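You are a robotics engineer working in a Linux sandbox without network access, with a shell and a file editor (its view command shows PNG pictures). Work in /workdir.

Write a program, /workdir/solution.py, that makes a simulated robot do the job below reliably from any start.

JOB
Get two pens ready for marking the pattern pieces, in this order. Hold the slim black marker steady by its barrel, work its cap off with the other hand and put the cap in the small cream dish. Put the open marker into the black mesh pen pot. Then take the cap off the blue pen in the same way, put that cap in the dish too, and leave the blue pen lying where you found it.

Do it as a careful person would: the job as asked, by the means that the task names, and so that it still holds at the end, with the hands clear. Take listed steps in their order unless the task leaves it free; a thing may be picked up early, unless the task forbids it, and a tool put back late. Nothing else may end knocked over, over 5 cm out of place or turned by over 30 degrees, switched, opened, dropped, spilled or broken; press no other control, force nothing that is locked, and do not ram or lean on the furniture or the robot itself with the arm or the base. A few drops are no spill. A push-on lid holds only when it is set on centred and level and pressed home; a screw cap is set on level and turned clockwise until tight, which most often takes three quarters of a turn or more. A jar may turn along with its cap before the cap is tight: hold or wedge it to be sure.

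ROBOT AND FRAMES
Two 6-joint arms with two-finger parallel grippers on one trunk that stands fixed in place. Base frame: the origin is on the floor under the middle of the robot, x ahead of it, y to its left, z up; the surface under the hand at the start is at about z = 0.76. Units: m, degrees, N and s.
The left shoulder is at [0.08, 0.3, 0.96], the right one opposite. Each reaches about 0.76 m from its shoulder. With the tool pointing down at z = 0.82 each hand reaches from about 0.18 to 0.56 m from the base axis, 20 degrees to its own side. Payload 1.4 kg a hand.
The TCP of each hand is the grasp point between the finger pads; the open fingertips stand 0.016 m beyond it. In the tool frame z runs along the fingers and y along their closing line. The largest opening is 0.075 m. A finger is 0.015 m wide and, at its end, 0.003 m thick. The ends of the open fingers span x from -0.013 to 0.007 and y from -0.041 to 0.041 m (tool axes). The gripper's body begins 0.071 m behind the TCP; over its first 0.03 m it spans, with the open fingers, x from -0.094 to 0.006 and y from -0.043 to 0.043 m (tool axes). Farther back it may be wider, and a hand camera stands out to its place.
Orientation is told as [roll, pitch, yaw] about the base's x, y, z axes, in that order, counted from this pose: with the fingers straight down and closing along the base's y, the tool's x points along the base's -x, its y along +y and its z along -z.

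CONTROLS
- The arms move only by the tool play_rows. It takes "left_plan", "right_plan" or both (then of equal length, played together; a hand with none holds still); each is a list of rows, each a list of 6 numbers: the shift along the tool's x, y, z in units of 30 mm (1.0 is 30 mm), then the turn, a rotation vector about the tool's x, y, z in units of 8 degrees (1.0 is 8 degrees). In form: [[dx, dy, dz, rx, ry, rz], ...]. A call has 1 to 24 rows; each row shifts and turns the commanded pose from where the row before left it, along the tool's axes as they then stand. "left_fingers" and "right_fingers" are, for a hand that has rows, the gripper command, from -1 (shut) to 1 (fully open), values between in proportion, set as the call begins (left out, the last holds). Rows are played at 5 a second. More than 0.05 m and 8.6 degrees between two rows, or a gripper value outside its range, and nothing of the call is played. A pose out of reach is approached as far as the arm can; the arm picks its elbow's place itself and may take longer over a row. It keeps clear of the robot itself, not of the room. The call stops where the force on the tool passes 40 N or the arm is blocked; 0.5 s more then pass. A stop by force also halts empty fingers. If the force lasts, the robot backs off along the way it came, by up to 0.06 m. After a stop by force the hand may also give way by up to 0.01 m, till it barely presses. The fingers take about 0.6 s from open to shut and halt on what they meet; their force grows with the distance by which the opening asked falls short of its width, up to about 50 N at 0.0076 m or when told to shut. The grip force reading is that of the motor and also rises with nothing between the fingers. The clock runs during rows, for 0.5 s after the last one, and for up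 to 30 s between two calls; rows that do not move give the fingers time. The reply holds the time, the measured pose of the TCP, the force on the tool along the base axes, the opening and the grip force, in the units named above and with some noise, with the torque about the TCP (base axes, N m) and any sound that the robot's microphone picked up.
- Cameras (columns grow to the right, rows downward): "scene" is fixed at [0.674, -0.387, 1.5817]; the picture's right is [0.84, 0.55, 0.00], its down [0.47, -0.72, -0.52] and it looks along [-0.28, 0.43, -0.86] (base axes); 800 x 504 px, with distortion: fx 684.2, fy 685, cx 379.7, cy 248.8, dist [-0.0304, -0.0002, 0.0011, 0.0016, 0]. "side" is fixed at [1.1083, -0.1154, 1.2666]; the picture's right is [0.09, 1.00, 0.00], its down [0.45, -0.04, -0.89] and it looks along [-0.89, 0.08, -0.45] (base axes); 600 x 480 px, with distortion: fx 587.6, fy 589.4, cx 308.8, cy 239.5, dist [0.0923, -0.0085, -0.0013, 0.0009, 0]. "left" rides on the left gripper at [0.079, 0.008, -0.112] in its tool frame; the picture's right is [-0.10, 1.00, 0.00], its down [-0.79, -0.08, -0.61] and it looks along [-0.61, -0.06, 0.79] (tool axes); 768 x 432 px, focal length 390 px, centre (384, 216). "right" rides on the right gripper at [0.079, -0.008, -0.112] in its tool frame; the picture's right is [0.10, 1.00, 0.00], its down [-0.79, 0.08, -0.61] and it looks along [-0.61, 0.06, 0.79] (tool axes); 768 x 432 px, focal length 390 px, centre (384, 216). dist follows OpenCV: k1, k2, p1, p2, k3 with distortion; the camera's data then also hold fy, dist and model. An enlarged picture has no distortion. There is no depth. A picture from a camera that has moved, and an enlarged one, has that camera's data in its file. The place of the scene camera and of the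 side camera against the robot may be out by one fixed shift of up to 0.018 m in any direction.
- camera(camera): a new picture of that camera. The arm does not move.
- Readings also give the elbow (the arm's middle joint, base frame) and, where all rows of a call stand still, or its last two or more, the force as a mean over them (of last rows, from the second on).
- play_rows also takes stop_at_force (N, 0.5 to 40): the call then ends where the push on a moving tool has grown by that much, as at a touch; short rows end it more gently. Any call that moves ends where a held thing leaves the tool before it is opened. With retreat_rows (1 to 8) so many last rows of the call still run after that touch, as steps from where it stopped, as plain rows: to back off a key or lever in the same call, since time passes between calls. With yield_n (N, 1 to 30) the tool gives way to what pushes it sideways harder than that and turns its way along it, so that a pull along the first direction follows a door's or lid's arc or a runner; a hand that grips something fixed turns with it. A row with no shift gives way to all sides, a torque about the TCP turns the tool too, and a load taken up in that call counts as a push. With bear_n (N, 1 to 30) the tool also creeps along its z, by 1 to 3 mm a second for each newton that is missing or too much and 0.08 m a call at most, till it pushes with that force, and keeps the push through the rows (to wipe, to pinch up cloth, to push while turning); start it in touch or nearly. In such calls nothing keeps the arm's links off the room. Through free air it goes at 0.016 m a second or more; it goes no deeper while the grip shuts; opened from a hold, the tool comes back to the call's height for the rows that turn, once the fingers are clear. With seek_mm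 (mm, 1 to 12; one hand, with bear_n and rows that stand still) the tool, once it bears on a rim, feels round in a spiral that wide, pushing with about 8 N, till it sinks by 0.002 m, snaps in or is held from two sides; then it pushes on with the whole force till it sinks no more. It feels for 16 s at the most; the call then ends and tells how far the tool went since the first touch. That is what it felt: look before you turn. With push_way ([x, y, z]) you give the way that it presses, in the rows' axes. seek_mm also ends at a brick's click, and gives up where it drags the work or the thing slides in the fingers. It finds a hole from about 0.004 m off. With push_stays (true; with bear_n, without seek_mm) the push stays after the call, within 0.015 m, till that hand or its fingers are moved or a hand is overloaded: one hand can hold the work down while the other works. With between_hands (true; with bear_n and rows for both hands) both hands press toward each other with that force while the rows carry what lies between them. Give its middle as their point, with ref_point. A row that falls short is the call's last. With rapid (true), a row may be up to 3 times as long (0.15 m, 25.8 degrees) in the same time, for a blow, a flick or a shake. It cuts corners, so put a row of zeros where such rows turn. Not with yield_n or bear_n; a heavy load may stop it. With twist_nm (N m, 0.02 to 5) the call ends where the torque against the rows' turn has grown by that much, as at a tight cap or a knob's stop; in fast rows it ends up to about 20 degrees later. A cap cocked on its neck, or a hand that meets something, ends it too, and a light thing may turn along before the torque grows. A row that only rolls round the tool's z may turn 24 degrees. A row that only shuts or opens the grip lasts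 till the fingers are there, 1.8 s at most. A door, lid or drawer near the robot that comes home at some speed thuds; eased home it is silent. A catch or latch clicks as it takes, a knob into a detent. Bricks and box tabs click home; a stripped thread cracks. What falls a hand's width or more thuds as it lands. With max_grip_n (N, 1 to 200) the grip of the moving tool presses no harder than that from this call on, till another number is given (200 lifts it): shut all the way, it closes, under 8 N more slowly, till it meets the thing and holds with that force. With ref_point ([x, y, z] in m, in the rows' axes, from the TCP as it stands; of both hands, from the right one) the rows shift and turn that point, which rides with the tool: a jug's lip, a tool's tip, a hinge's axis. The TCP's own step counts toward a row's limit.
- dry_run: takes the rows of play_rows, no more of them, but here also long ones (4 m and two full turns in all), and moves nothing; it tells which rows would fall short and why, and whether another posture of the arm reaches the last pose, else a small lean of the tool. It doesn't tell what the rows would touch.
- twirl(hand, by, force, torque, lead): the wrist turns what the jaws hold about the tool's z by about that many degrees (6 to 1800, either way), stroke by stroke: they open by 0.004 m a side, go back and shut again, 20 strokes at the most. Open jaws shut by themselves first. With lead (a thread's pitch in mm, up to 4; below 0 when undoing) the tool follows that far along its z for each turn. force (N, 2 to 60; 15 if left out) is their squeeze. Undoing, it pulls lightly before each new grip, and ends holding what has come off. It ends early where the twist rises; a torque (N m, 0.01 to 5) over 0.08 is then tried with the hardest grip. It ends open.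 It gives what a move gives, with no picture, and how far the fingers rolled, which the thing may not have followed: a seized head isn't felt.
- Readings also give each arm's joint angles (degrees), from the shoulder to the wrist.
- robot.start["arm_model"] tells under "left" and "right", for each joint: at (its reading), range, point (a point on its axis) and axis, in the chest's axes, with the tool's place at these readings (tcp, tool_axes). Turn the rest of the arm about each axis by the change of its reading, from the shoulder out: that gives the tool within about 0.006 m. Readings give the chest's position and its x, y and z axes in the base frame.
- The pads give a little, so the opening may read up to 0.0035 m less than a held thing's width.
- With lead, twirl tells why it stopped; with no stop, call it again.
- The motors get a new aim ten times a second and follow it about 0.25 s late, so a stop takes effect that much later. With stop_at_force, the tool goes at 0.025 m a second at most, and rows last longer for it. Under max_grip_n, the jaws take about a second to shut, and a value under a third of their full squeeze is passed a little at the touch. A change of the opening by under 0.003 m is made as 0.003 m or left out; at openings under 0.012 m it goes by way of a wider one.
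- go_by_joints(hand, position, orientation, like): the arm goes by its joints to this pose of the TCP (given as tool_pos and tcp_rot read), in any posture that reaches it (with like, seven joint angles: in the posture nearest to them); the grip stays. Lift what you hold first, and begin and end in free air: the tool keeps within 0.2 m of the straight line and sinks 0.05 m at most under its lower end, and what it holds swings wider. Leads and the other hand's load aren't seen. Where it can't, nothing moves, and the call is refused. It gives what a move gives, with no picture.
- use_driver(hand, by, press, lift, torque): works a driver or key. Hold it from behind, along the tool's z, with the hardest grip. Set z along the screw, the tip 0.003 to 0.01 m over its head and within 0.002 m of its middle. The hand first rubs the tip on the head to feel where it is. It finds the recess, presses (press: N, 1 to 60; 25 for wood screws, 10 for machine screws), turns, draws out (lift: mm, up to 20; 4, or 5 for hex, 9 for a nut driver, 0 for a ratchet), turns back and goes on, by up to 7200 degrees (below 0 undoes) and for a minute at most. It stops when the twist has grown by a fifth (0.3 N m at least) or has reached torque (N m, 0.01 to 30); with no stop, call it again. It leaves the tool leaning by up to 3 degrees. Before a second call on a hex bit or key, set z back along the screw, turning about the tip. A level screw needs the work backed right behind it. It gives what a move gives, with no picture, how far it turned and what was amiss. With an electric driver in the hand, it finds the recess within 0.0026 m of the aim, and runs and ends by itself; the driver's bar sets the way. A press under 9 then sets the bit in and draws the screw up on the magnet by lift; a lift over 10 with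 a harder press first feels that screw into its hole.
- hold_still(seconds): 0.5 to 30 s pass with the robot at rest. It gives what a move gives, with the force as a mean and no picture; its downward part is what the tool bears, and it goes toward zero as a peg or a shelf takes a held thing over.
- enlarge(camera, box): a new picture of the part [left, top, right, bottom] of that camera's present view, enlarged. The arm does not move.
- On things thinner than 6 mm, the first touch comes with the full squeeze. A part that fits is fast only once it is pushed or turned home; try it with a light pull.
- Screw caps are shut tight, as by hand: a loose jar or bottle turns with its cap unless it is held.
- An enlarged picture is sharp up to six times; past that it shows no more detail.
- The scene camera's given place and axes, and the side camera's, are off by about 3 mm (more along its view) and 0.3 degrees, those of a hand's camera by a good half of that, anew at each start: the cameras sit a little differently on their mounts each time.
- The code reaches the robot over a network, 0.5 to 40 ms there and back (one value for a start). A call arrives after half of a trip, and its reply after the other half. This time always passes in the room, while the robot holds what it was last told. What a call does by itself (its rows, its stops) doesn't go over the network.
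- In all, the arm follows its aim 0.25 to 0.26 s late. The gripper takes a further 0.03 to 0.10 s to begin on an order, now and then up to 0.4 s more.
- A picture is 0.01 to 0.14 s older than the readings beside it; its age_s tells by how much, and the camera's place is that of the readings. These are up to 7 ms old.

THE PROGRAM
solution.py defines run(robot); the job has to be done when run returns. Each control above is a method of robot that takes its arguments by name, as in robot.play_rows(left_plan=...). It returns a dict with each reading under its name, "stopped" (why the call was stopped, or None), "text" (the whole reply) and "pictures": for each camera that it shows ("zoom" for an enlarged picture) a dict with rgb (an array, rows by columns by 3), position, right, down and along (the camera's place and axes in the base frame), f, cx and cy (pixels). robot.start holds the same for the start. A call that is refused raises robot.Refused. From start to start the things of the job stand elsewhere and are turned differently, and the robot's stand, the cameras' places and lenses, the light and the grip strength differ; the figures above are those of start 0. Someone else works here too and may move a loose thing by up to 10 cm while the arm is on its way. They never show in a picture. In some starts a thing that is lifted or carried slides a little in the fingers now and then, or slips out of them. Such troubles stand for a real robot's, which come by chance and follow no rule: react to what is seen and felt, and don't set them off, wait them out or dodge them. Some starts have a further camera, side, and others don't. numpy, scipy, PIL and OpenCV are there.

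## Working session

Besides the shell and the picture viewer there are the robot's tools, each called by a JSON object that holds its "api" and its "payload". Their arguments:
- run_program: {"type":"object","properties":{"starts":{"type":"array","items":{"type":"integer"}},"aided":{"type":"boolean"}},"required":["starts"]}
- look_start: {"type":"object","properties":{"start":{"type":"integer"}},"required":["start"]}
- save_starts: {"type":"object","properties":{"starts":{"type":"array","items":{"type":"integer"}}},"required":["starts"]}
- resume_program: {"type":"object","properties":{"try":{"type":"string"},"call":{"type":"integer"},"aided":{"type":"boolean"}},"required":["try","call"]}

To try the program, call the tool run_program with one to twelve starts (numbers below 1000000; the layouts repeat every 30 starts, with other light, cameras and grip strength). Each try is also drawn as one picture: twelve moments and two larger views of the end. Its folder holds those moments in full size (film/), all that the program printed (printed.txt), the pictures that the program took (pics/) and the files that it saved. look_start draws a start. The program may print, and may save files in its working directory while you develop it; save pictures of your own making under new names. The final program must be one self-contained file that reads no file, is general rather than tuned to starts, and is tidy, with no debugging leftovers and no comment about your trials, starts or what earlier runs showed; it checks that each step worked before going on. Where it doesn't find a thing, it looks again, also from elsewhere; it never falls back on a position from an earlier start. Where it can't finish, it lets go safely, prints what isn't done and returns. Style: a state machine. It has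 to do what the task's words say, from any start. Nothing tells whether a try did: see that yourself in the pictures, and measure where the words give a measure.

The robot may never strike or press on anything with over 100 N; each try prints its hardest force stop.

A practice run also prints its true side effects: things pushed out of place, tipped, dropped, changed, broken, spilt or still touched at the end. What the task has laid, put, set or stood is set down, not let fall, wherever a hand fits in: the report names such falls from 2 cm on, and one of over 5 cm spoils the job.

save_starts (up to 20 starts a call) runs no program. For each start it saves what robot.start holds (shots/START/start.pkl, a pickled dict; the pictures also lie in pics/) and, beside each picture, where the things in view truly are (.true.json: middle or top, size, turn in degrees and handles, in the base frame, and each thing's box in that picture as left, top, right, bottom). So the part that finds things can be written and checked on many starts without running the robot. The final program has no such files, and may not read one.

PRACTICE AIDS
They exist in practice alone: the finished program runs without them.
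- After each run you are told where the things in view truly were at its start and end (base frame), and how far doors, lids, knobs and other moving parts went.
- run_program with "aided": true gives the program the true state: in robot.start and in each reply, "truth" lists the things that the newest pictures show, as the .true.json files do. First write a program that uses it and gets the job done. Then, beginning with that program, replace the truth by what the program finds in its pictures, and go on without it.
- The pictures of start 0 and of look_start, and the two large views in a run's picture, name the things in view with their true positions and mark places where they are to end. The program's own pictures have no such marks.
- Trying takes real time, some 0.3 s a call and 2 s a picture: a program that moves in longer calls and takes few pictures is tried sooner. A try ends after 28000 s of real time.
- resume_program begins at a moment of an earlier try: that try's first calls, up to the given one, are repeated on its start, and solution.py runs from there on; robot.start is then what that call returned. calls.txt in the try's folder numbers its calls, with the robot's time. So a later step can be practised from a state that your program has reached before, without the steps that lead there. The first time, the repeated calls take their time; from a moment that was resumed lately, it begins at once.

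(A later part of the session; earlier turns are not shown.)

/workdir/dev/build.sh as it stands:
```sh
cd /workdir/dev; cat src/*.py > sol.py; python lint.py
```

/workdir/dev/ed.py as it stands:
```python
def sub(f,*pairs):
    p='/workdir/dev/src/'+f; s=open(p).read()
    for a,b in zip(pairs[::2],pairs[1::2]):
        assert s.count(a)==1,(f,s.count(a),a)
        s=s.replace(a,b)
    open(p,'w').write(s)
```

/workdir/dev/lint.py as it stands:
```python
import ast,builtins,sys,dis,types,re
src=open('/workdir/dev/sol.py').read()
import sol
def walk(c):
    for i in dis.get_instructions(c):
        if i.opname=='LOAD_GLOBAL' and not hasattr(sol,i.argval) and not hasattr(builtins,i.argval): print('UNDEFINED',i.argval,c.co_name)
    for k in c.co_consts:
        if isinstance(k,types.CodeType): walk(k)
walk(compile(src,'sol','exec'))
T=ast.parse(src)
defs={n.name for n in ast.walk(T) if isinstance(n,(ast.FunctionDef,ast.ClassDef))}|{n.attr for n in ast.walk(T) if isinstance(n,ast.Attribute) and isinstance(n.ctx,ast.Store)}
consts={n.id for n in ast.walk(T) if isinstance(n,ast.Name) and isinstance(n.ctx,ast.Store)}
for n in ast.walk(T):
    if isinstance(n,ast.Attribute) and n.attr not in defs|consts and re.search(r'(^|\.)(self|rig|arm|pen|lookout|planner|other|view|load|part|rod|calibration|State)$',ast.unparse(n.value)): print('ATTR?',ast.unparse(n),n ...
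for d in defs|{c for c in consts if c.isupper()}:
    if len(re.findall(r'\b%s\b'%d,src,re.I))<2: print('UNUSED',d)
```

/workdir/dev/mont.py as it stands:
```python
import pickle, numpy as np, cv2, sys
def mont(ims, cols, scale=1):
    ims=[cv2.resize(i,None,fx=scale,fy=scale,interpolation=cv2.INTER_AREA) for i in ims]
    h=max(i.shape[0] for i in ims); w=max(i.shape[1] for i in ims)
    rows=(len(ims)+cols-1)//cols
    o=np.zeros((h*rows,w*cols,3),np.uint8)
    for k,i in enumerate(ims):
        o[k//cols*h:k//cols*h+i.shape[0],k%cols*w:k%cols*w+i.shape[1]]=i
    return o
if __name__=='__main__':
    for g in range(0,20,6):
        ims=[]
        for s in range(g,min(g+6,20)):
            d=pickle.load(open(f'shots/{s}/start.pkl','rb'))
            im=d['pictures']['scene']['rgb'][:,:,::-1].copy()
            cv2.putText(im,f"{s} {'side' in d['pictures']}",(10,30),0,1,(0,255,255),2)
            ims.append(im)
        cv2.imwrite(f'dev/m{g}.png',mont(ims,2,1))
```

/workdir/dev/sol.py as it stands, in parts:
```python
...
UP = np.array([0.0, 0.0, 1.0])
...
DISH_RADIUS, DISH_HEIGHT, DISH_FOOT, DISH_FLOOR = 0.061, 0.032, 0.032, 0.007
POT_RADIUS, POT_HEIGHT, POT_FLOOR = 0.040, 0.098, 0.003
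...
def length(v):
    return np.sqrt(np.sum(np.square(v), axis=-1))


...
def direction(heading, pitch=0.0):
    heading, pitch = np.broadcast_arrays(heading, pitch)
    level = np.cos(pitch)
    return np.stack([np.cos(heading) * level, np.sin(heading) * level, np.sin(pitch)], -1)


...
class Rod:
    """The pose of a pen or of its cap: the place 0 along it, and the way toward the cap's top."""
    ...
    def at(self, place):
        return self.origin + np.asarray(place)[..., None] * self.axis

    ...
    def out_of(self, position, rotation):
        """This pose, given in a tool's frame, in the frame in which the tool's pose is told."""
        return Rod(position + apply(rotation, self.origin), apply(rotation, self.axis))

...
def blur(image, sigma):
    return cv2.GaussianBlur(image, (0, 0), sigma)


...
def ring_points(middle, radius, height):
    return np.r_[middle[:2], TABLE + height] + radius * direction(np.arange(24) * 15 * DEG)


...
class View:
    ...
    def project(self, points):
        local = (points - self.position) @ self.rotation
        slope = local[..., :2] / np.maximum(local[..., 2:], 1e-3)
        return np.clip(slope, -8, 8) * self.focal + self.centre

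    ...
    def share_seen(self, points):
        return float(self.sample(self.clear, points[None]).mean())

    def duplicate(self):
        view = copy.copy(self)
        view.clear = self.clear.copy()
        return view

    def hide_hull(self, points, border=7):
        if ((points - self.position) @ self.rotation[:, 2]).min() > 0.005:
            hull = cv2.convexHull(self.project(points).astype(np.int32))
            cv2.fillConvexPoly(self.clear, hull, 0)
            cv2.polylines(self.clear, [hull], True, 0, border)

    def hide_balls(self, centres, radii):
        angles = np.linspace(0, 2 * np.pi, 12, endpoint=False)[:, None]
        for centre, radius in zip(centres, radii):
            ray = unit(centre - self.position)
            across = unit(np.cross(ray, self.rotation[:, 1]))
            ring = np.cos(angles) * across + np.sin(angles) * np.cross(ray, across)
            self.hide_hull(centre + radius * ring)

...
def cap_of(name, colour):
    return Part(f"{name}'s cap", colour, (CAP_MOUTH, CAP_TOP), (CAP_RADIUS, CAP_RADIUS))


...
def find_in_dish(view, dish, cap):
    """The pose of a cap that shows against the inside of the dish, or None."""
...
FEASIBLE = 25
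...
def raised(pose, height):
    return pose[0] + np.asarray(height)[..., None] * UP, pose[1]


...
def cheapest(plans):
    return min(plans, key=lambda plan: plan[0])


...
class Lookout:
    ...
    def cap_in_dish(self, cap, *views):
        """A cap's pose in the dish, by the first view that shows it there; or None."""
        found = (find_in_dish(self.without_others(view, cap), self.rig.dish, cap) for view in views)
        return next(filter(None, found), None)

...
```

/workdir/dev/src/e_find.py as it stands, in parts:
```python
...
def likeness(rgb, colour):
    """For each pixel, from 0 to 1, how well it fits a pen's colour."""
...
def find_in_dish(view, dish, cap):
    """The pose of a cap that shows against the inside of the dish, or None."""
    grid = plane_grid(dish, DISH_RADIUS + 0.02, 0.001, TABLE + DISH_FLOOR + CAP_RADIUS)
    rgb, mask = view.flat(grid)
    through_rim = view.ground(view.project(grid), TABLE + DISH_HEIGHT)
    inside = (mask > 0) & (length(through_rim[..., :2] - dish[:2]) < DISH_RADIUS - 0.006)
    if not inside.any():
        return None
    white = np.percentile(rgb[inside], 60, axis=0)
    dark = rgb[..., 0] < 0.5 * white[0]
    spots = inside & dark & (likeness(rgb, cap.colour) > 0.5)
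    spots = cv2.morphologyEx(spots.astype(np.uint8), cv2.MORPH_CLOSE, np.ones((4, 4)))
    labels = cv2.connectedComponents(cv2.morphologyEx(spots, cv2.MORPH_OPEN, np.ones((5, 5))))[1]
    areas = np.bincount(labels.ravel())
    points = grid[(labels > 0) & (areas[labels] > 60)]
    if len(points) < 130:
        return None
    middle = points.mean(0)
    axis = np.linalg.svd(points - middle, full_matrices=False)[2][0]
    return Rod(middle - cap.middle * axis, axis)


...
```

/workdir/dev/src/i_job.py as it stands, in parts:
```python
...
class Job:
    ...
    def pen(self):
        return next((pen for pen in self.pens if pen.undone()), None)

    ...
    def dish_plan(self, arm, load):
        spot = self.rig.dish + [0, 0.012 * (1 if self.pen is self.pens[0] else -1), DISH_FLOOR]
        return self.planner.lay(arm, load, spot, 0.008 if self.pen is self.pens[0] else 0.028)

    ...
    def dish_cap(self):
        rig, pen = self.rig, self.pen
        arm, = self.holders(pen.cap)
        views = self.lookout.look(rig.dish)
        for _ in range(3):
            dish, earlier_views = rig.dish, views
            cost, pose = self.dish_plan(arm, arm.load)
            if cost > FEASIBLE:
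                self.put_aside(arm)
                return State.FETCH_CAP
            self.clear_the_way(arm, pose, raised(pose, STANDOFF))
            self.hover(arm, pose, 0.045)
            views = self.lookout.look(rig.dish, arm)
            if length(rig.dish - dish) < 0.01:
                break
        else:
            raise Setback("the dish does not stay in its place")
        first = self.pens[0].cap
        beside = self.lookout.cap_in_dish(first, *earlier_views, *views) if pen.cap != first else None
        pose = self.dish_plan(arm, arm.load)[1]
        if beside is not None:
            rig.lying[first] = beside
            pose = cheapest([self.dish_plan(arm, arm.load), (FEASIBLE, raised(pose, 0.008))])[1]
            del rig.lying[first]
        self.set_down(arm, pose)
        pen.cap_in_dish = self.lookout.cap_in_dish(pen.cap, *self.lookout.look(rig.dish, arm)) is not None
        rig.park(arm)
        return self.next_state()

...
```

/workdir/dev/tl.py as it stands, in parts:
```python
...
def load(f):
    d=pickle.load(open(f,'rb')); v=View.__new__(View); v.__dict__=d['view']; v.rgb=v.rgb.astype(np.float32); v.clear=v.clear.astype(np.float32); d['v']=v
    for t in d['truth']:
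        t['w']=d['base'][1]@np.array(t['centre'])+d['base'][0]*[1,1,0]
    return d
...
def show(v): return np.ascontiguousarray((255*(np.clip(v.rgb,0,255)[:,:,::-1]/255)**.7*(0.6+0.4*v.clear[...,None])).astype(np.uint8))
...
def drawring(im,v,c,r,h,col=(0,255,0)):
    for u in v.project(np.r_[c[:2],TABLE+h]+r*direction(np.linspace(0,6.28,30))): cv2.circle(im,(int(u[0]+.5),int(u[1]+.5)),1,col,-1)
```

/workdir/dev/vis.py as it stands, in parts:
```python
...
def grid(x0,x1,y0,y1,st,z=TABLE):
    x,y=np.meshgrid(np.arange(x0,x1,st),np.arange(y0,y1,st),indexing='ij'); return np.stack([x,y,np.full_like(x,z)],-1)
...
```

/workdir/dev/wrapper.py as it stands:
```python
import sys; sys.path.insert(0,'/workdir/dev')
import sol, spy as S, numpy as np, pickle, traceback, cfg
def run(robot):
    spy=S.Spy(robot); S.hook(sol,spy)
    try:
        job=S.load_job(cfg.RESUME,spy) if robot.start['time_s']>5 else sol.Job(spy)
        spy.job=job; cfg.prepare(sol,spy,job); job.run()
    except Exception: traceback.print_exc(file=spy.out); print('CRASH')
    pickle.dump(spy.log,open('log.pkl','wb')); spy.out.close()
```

View /workdir/dev/v.png

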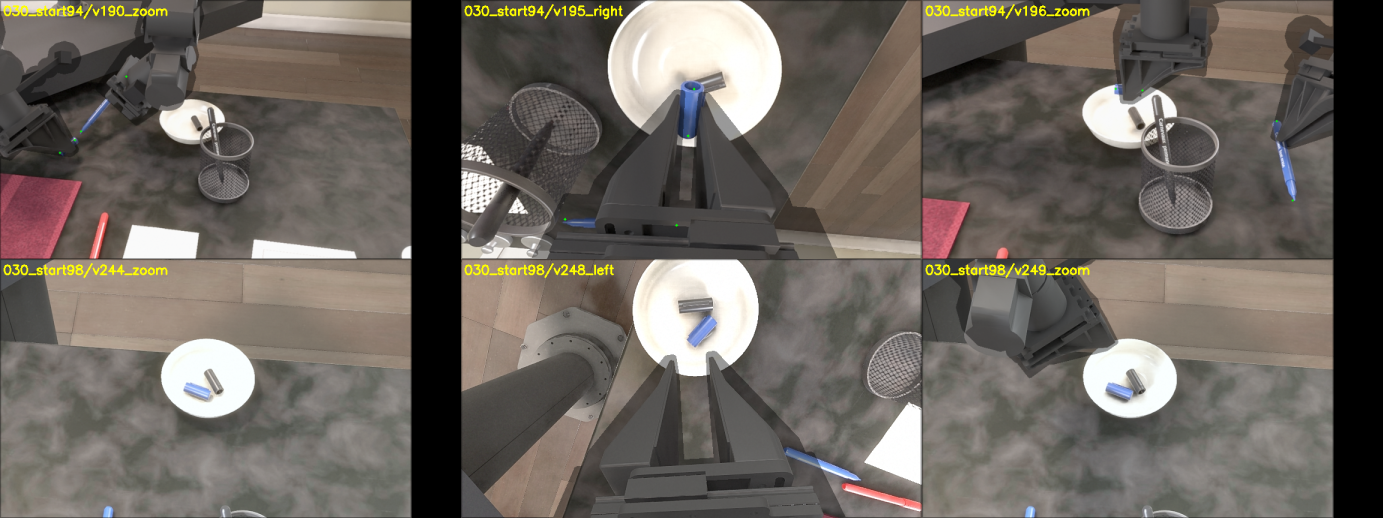

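```bash
cd /workdir/dev; grep -n "def likeness" -A22 src/*.py | cut -d- -f3-; cat tl.py; cat > dd.py <<'EOF'
from tl import *
import sol,sys,pickle
out=[]
for f in sorted(glob.glob('/workdir/runs/0[123]*/v*.pkl')):
    if 'over' in f or int(f.split('/')[3][:3])<16: continue
    try: d=load(f)
    except Exception as e: continue
    if d.get('dish') is None or d.get('state') not in('DISH_CAP','CHECK_ALL','FETCH_CAP') or not d['truth']: continue
    v=d['v']; dish=d['dish']
    if 'point' in d and np.linalg.norm((d['point']-dish)[:2])>.02: continue
    if v.share_seen(sol.ring_points(dish,.025,.012))<.3: continue
    out.append(f)
pickle.dump(out,open('dishviews.pkl','wb')); print(len(out))
EOF
time python3 dd.py
```

```text
src/e_find.py:66:def likeness(rgb, colour):
    """For each pixel, from 0 to 1, how well it fits a pen's colour."""
    red, green, blue = np.moveaxis(np.log(blur(rgb, 1) + 10), -1, 0)
    bluish = np.clip((blue - (red + green) / 2 - 0.2) / 0.2, 0, 1)
    reddish = np.clip((red - (blue + green) / 2 - 0.4) / 0.25, 0, 1)
    pale = np.clip((cv2.erode(green, np.ones((7, 7))) - np.log(150)) / 0.2, 0, 1)
    return {"blue": bluish, "red": reddish, "black": 1 - np.max([bluish, reddish, pale], 0)}[colour]


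def slopes(rgb, down=0.8, across=0.8):
    """The slopes of the logarithm of a picture along its rows' and its columns' count."""
    smooth = cv2.GaussianBlur(np.log(rgb + 12), (0, 0), sigmaX=across, sigmaY=down)
    return np.gradient(smooth, axis=(0, 1))


def edge_field(rgb, mask):
    """Edges as complex numbers: their strength from 0 to 1, and twice their normal's angle."""
    along_x, along_y = slopes(rgb)
    field = np.square(along_x + 1j * along_y).sum(-1)
    inner = cv2.erode(mask, np.ones((5, 5)))
    usual = np.median(np.abs(field)[inner > 0]) if inner.any() else 1
    return inner * field / (np.abs(field) + 8 * usual + 1e-5)

import sys,pickle,json,glob,time; sys.path.insert(0,'/workdir/dev')
from sol import *
from mont import mont
np.set_printoptions(precision=1,suppress=True,linewidth=200)
def load(f):
    d=pickle.load(open(f,'rb')); v=View.__new__(View); v.__dict__=d['view']; v.rgb=v.rgb.astype(np.float32); v.clear=v.clear.astype(np.float32); d['v']=v
    for t in d['truth']:
        t['w']=d['base'][1]@np.array(t['centre'])+d['base'][0]*[1,1,0]
    return d
def start_view(s,cam='scene'):
    d=pickle.load(open(f'/workdir/shots/{s}/start.pkl','rb')); c=d['pictures'][cam]
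    K=np.array([[c['f'],0,c['cx']-.5],[0,c['fy'],c['cy']-.5],[0,0,1]]); K2=K.copy(); K2[1,1]=c['f']
    v=View(dict(c,rgb=cv2.undistort(c['rgb'],K,np.array(c['dist']),None,K2)))
    class R: start=d
    Rig(R).hide_arms(v)
    return v,json.load(open(f'/workdir/shots/{s}/pics/000_scene.true.json'))['things']
def true_pen(T,name,key='centre'):
    b=[t for t in T if t['name']==name]
    caps=[np.array(t[key]) for t in T if t['name']=='pen cap']
    if not b or not caps: return None
    b=np.array(b[0][key]); c=min(caps,key=lambda c:abs(length(c-b)-.058))
    return Rod(b,unit(c-b)) if abs(length(c-b)-.058)<.004 else None
def show(v): return np.ascontiguousarray((255*(np.clip(v.rgb,0,255)[:,:,::-1]/255)**.7*(0.6+0.4*v.clear[...,None])).astype(np.uint8))
def draw(im,v,part,rod,col=(0,255,0)):
    s=np.linspace(*part.span,25); P=rod.at(s); n=unit(np.cross(P-v.position,rod.axis))*part.radius(s)[:,None]
    for u in v.project(np.vstack([P+n,P-n])): cv2.circle(im,(int(u[0]+.5),int(u[1]+.5)),1,col,-1)
def drawring(im,v,c,r,h,col=(0,255,0)):
    for u in v.project(np.r_[c[:2],TABLE+h]+r*direction(np.linspace(0,6.28,30))): cv2.circle(im,(int(u[0]+.5),int(u[1]+.5)),1,col,-1)
793
real	0m20.304s
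user	0m7.308s
sys	0m4.878s
```

```bash
cd /workdir/dev; cat > de.py <<'EOF'
from tl import *
from collections import Counter
import sol
C=Counter(); bad=[]
for f in pickle.load(open('dishviews.pkl','rb')):
    d=load(f); dish=d['dish']
    caps=[t['w'] for t in d['truth'] if t['name']=='pen cap' and t['w'][2]<.787 and length((t['w']-dish)[:2])<.055]
    loads=[A['load'] for A in d['arms'].values() if A['load']]
    blue_turn=any('blue' in l[0] for l in loads); filled=blue_turn or d['state']=='CHECK_ALL'
    held=[l[0] for l in loads if 'cap' in l[0]]
    for col in('black','blue'):
        there=(col=='black' and (filled or not held)) or (col=='blue' and filled and not held)
        if there and len(caps)<(1+(col=='blue')): continue
        v=d['v'].duplicate(); cap=cap_of('x',col)
        for A in d['arms'].values():
            if A['load']: v.hide_balls(Rod(*A['load'][2:4]).out_of(*A['pose']).at(np.linspace(*A['load'][1],15)),[.012]*15)
        if col=='black': v.hide_hull(np.vstack([ring_points(d['pot'],POT_RADIUS,0),ring_points(d['pot'],*((.06,.125) if filled else (POT_RADIUS,POT_HEIGHT)))]))
        r=find_in_dish(v,dish,cap)
        if not there: k='false' if r else 'rightly none'
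        elif r is None: k='missed' if min(v.share_seen(c+.012*direction(np.arange(8.))) for c in caps)>.8 else 'hidden'
        else: k='hit' if min(length((c-r.at(cap.middle))[:2]) for c in caps)<.016 else 'wrong'
        C[col,k]+=1
        if k in('false','missed','wrong'): bad.append((col,k,f[14:-4]))
print(sorted(C.items()))
for b in sorted(bad)[:60]: print(*b)
EOF
python3 de.py
```

```text
[(('black', 'false'), 8), (('black', 'hidden'), 53), (('black', 'hit'), 551), (('black', 'missed'), 15), (('black', 'rightly none'), 135), (('black', 'wrong'), 8), (('blue', 'false'), 9), (('blue', 'hidden'), 13), (('blue', 'hit'), 185), (('blue', 'missed'), 14), (('blue', 'rightly none'), 536)]
black false 016_start34/v121_zoom
black false 019_start34/v087_zoom
black false 019_start44/v087_zoom
black false 020_start34/v092_zoom
black false 020_start47/v087_zoom
black false 021_start61/v103_zoom
black false 029_start27/v111_zoom
black false 030_start94/v089_zoom
black missed 019_start66/v246_zoom
black missed 020_start43/v131_zoom
black missed 020_start43/v341_zoom
black missed 020_start43/v347_zoom
black missed 020_start66/v274_zoom
black missed 020_start66/v319_zoom
black missed 020_start66/v366_zoom
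black missed 020_start66/v562_zoom
black missed 021_start66/v479_zoom
black missed 021_start66/v659_zoom
black missed 026_start65/v116_zoom
black missed 026_start65/v223_zoom
black missed 026_start65/v284_right
black missed 029_start27/v284_zoom
black missed 029_start27/v299_zoom
black wrong 016_start31/v316_zoom
black wrong 016_start36/v202_zoom
black wrong 020_start43/v355_zoom
black wrong 020_start43/v390_zoom
black wrong 020_start66/v394_right
black wrong 029_start27/v242_zoom
black wrong 030_start94/v189_zoom
black wrong 030_start97/v194_zoom
blue false 019_start66/v326_right
blue false 019_start66/v327_zoom
blue false 020_start45/v326_zoom
blue false 020_start45/v331_right
blue false 020_start45/v332_zoom
blue false 020_start45/v340_right
blue false 020_start45/v341_zoom
blue false 021_start61/v267_right
blue false 021_start61/v268_zoom
blue missed 019_start66/v380_zoom
blue missed 019_start66/v390_zoom
blue missed 019_start66/v395_zoom
blue missed 020_start43/v355_zoom
blue missed 020_start43/v381_zoom
blue missed 020_start43/v385_zoom
blue missed 020_start43/v390_zoom
blue missed 026_start65/v265_zoom
blue missed 026_start65/v280_zoom
blue missed 026_start65/v285_zoom
blue missed 029_start27/v284_zoom
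blue missed 029_start27/v299_zoom
blue missed 030_start98/v235_zoom
blue missed 030_start98/v244_zoom
```

```bash
cd /workdir/dev; cat > dv.py <<'EOF'
from tl import *
ims=[]
for a in sys.argv[1:]:
    d=load('/workdir/runs/'+a+'.pkl'); v=d['v'].duplicate()
    for A in d['arms'].values():
        if A['load']: v.hide_balls(Rod(*A['load'][2:4]).out_of(*A['pose']).at(np.linspace(*A['load'][1],15)),[.012]*15)
    im=show(v); drawring(im,v,d['dish'],DISH_RADIUS,DISH_HEIGHT)
    c=v.project(d['dish']+.02*UP); r=.095*v.focal/length(d['dish']-v.position)
    im=cv2.warpAffine(im,np.array([[110/r,0,110-c[0]*110/r],[0,110/r,110-c[1]*110/r]]),(220,220)); cv2.putText(im,a[1:].replace('_start',':'),(2,14),0,.45,(0,255,255),1); ims.append(im)
cv2.imwrite('v.png',mont(ims,6,1))
EOF
python3 dv.py 016_start34/v121_zoom 019_start44/v087_zoom 020_start47/v087_zoom 021_start61/v103_zoom 029_start27/v111_zoom 030_start94/v089_zoom 020_start43/v131_zoom 020_start66/v274_zoom 026_start65/v116_zoom 026_start65/v284_right 029_start27/v284_zoom 016_start31/v316_zoom 016_start36/v202_zoom 020_start43/v355_zoom 029_start27/v242_zoom 030_start94/v189_zoom 030_start97/v194_zoom 019_start66/v326_right 020_start45/v326_zoom 021_start61/v267_right 019_start66/v380_zoom 020_start43/v381_zoom 026_start65/v265_zoom 026_start65/v280_zoom
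```

```text
(no output)
```

View /workdir/dev/v.png

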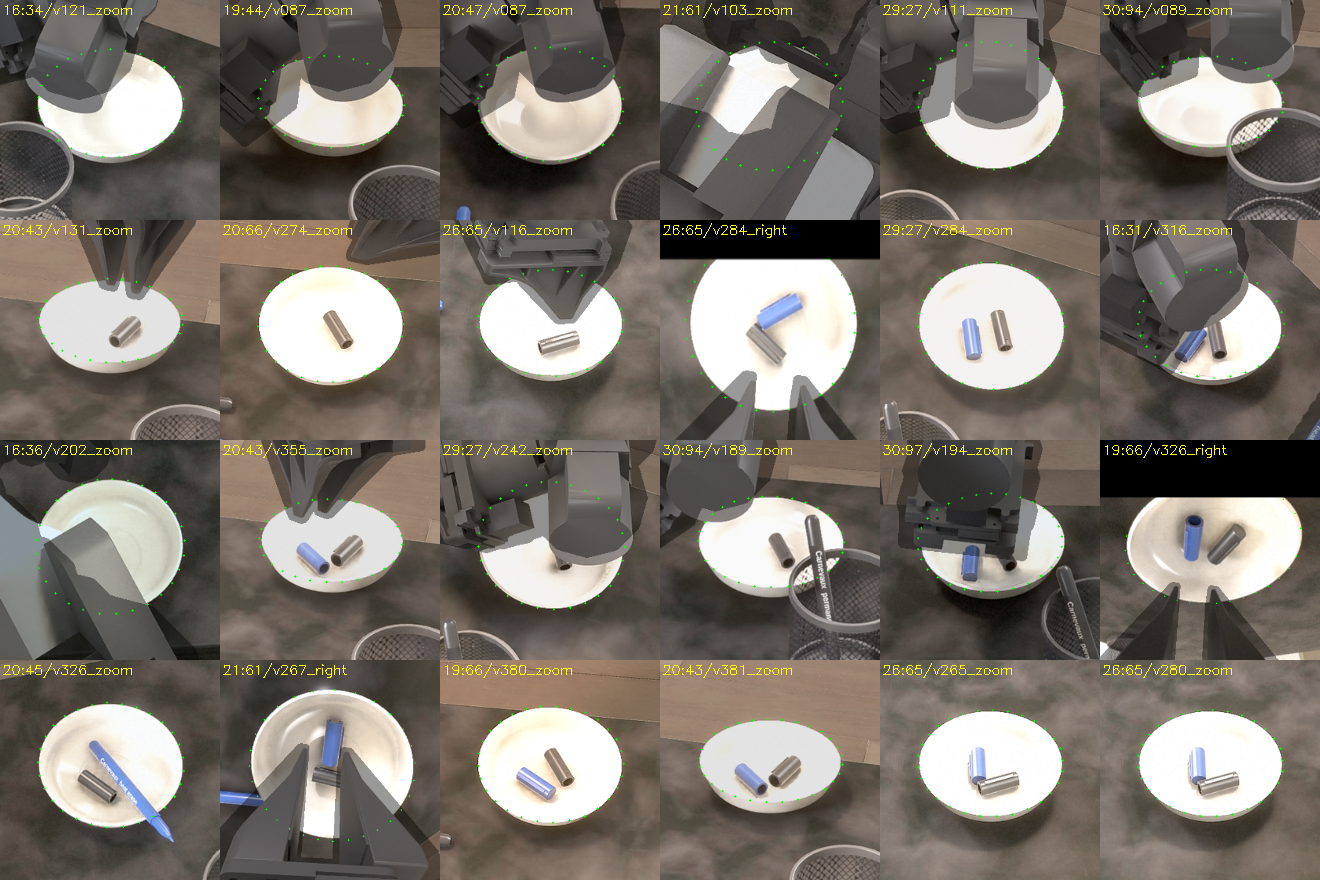

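```bash
cd /workdir/dev; cat > e1.py <<'EOF'
from ed import sub
sub('e_find.py',
'''    """The pose of a cap that shows against the inside of the dish, or None."""
''',
'''    """The pose of a cap that shows as a small dark spot on the floor of the dish, or None.
    Where the dish is overexposed to an even white, the spot need not be as dark."""
''',
'''    if not inside.any():
        return None
    white = np.percentile(rgb[inside], 60, axis=0)
    dark = rgb[..., 0] < 0.5 * white[0]
    spots = inside & dark & (likeness(rgb, cap.colour) > 0.5)
''',
'''    inside &= length(grid[..., :2] - dish[:2]) < DISH_RADIUS - 0.011
    if not inside.any():
        return None
    red = blur(rgb[..., 0], 0.7)
    around = cv2.morphologyEx(red, cv2.MORPH_CLOSE, cv2.getStructuringElement(cv2.MORPH_ELLIPSE, (33, 33)))
    dim, bright = np.percentile(red[inside], [35, 90])
    dark = red < max(0.55, 0.82 - 2 * (bright - dim) / (bright + 1)) * around
    spots = inside & dark & ((likeness(rgb, "blue") > 0.1) == (cap.colour == "blue"))
''')
sub('i_job.py',
'''        first = self.pens[0].cap
        beside = self.lookout.cap_in_dish(first, *earlier_views, *views) if pen.cap != first else None
        pose = self.dish_plan(arm, arm.load)[1]
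        if beside is not None:
            rig.lying[first] = beside
            pose = cheapest([self.dish_plan(arm, arm.load), (FEASIBLE, raised(pose, 0.008))])[1]
            del rig.lying[first]
''',
'''        first, pose = self.pens[0].cap, self.dish_plan(arm, arm.load)[1]
        if pen.cap != first:
            # The second cap goes beside the first if that shows and leaves room, else onto it.
            plans = [(FEASIBLE, raised(pose, 0.01))]
            beside = self.lookout.cap_in_dish(first, *earlier_views, *views)
            if beside is not None:
                rig.lying[first] = beside
                plans.append(self.dish_plan(arm, arm.load))
                del rig.lying[first]
            pose = cheapest(plans)[1]
''')
EOF
python3 e1.py && sh build.sh && python3 de.py
```

```text
[(('black', 'false'), 2), (('black', 'hidden'), 46), (('black', 'hit'), 579), (('black', 'missed'), 1), (('black', 'rightly none'), 141), (('black', 'wrong'), 1), (('blue', 'false'), 8), (('blue', 'hidden'), 12), (('blue', 'hit'), 199), (('blue', 'missed'), 1), (('blue', 'rightly none'), 537)]
black false 019_start42/v126_zoom
black false 020_start48/v090_zoom
black missed 016_start36/v202_zoom
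black wrong 030_start97/v194_zoom
blue false 019_start66/v326_right
blue false 019_start66/v327_zoom
blue false 020_start45/v326_zoom
blue false 020_start45/v331_right
blue false 020_start45/v332_zoom
blue false 020_start45/v341_zoom
blue false 021_start61/v267_right
blue false 021_start61/v268_zoom
blue missed 029_start56/v246_left
```

```bash
cd /workdir/dev; python3 dv.py 019_start42/v126_zoom 020_start48/v090_zoom 029_start56/v246_left 020_start45/v331_right 021_start61/v268_zoom 019_start66/v327_zoom
```

```text
(no output)
```

View /workdir/dev/v.png

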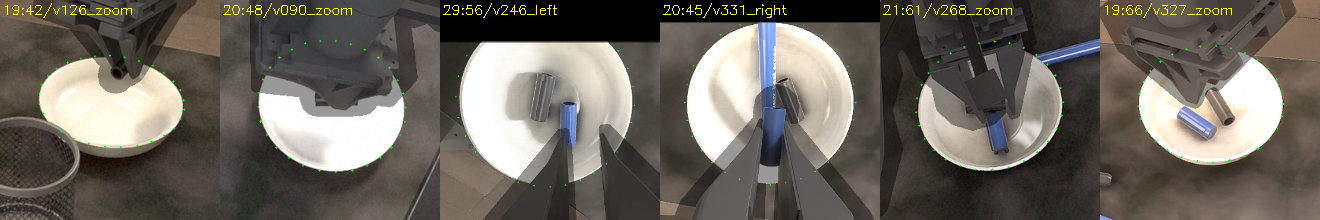

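```bash
cd /workdir/dev; cat > e1.py <<'EOF'
from ed import sub
sub('e_find.py',
'''    dark = red < max(0.55, 0.82 - 2 * (bright - dim) / (bright + 1)) * around
''',
'''    shade = red / (around + 1)
    dark = shade < max(0.55, 0.82 - 2 * (bright - dim) / (bright + 1))
''',
'''    areas = np.bincount(labels.ravel())
    points = grid[(labels > 0) & (areas[labels] > 60)]
''',
'''    areas, cores = np.bincount(labels.ravel()), np.bincount(labels.ravel(), shade.ravel() < 0.55)
    points = grid[(labels > 0) & (areas[labels] > 60) & (cores[labels] > 20)]
''')
EOF
python3 e1.py && sh build.sh && python3 de.py; cp wrapper.py ../solution.py
```

```text
[(('black', 'hidden'), 45), (('black', 'hit'), 580), (('black', 'missed'), 1), (('black', 'rightly none'), 143), (('black', 'wrong'), 1), (('blue', 'false'), 8), (('blue', 'hidden'), 12), (('blue', 'hit'), 199), (('blue', 'missed'), 1), (('blue', 'rightly none'), 537)]
black missed 016_start36/v202_zoom
black wrong 030_start97/v194_zoom
blue false 019_start66/v326_right
blue false 019_start66/v327_zoom
blue false 020_start45/v326_zoom
blue false 020_start45/v331_right
blue false 020_start45/v332_zoom
blue false 020_start45/v341_zoom
blue false 021_start61/v267_right
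blue false 021_start61/v268_zoom
blue missed 029_start56/v246_left
```

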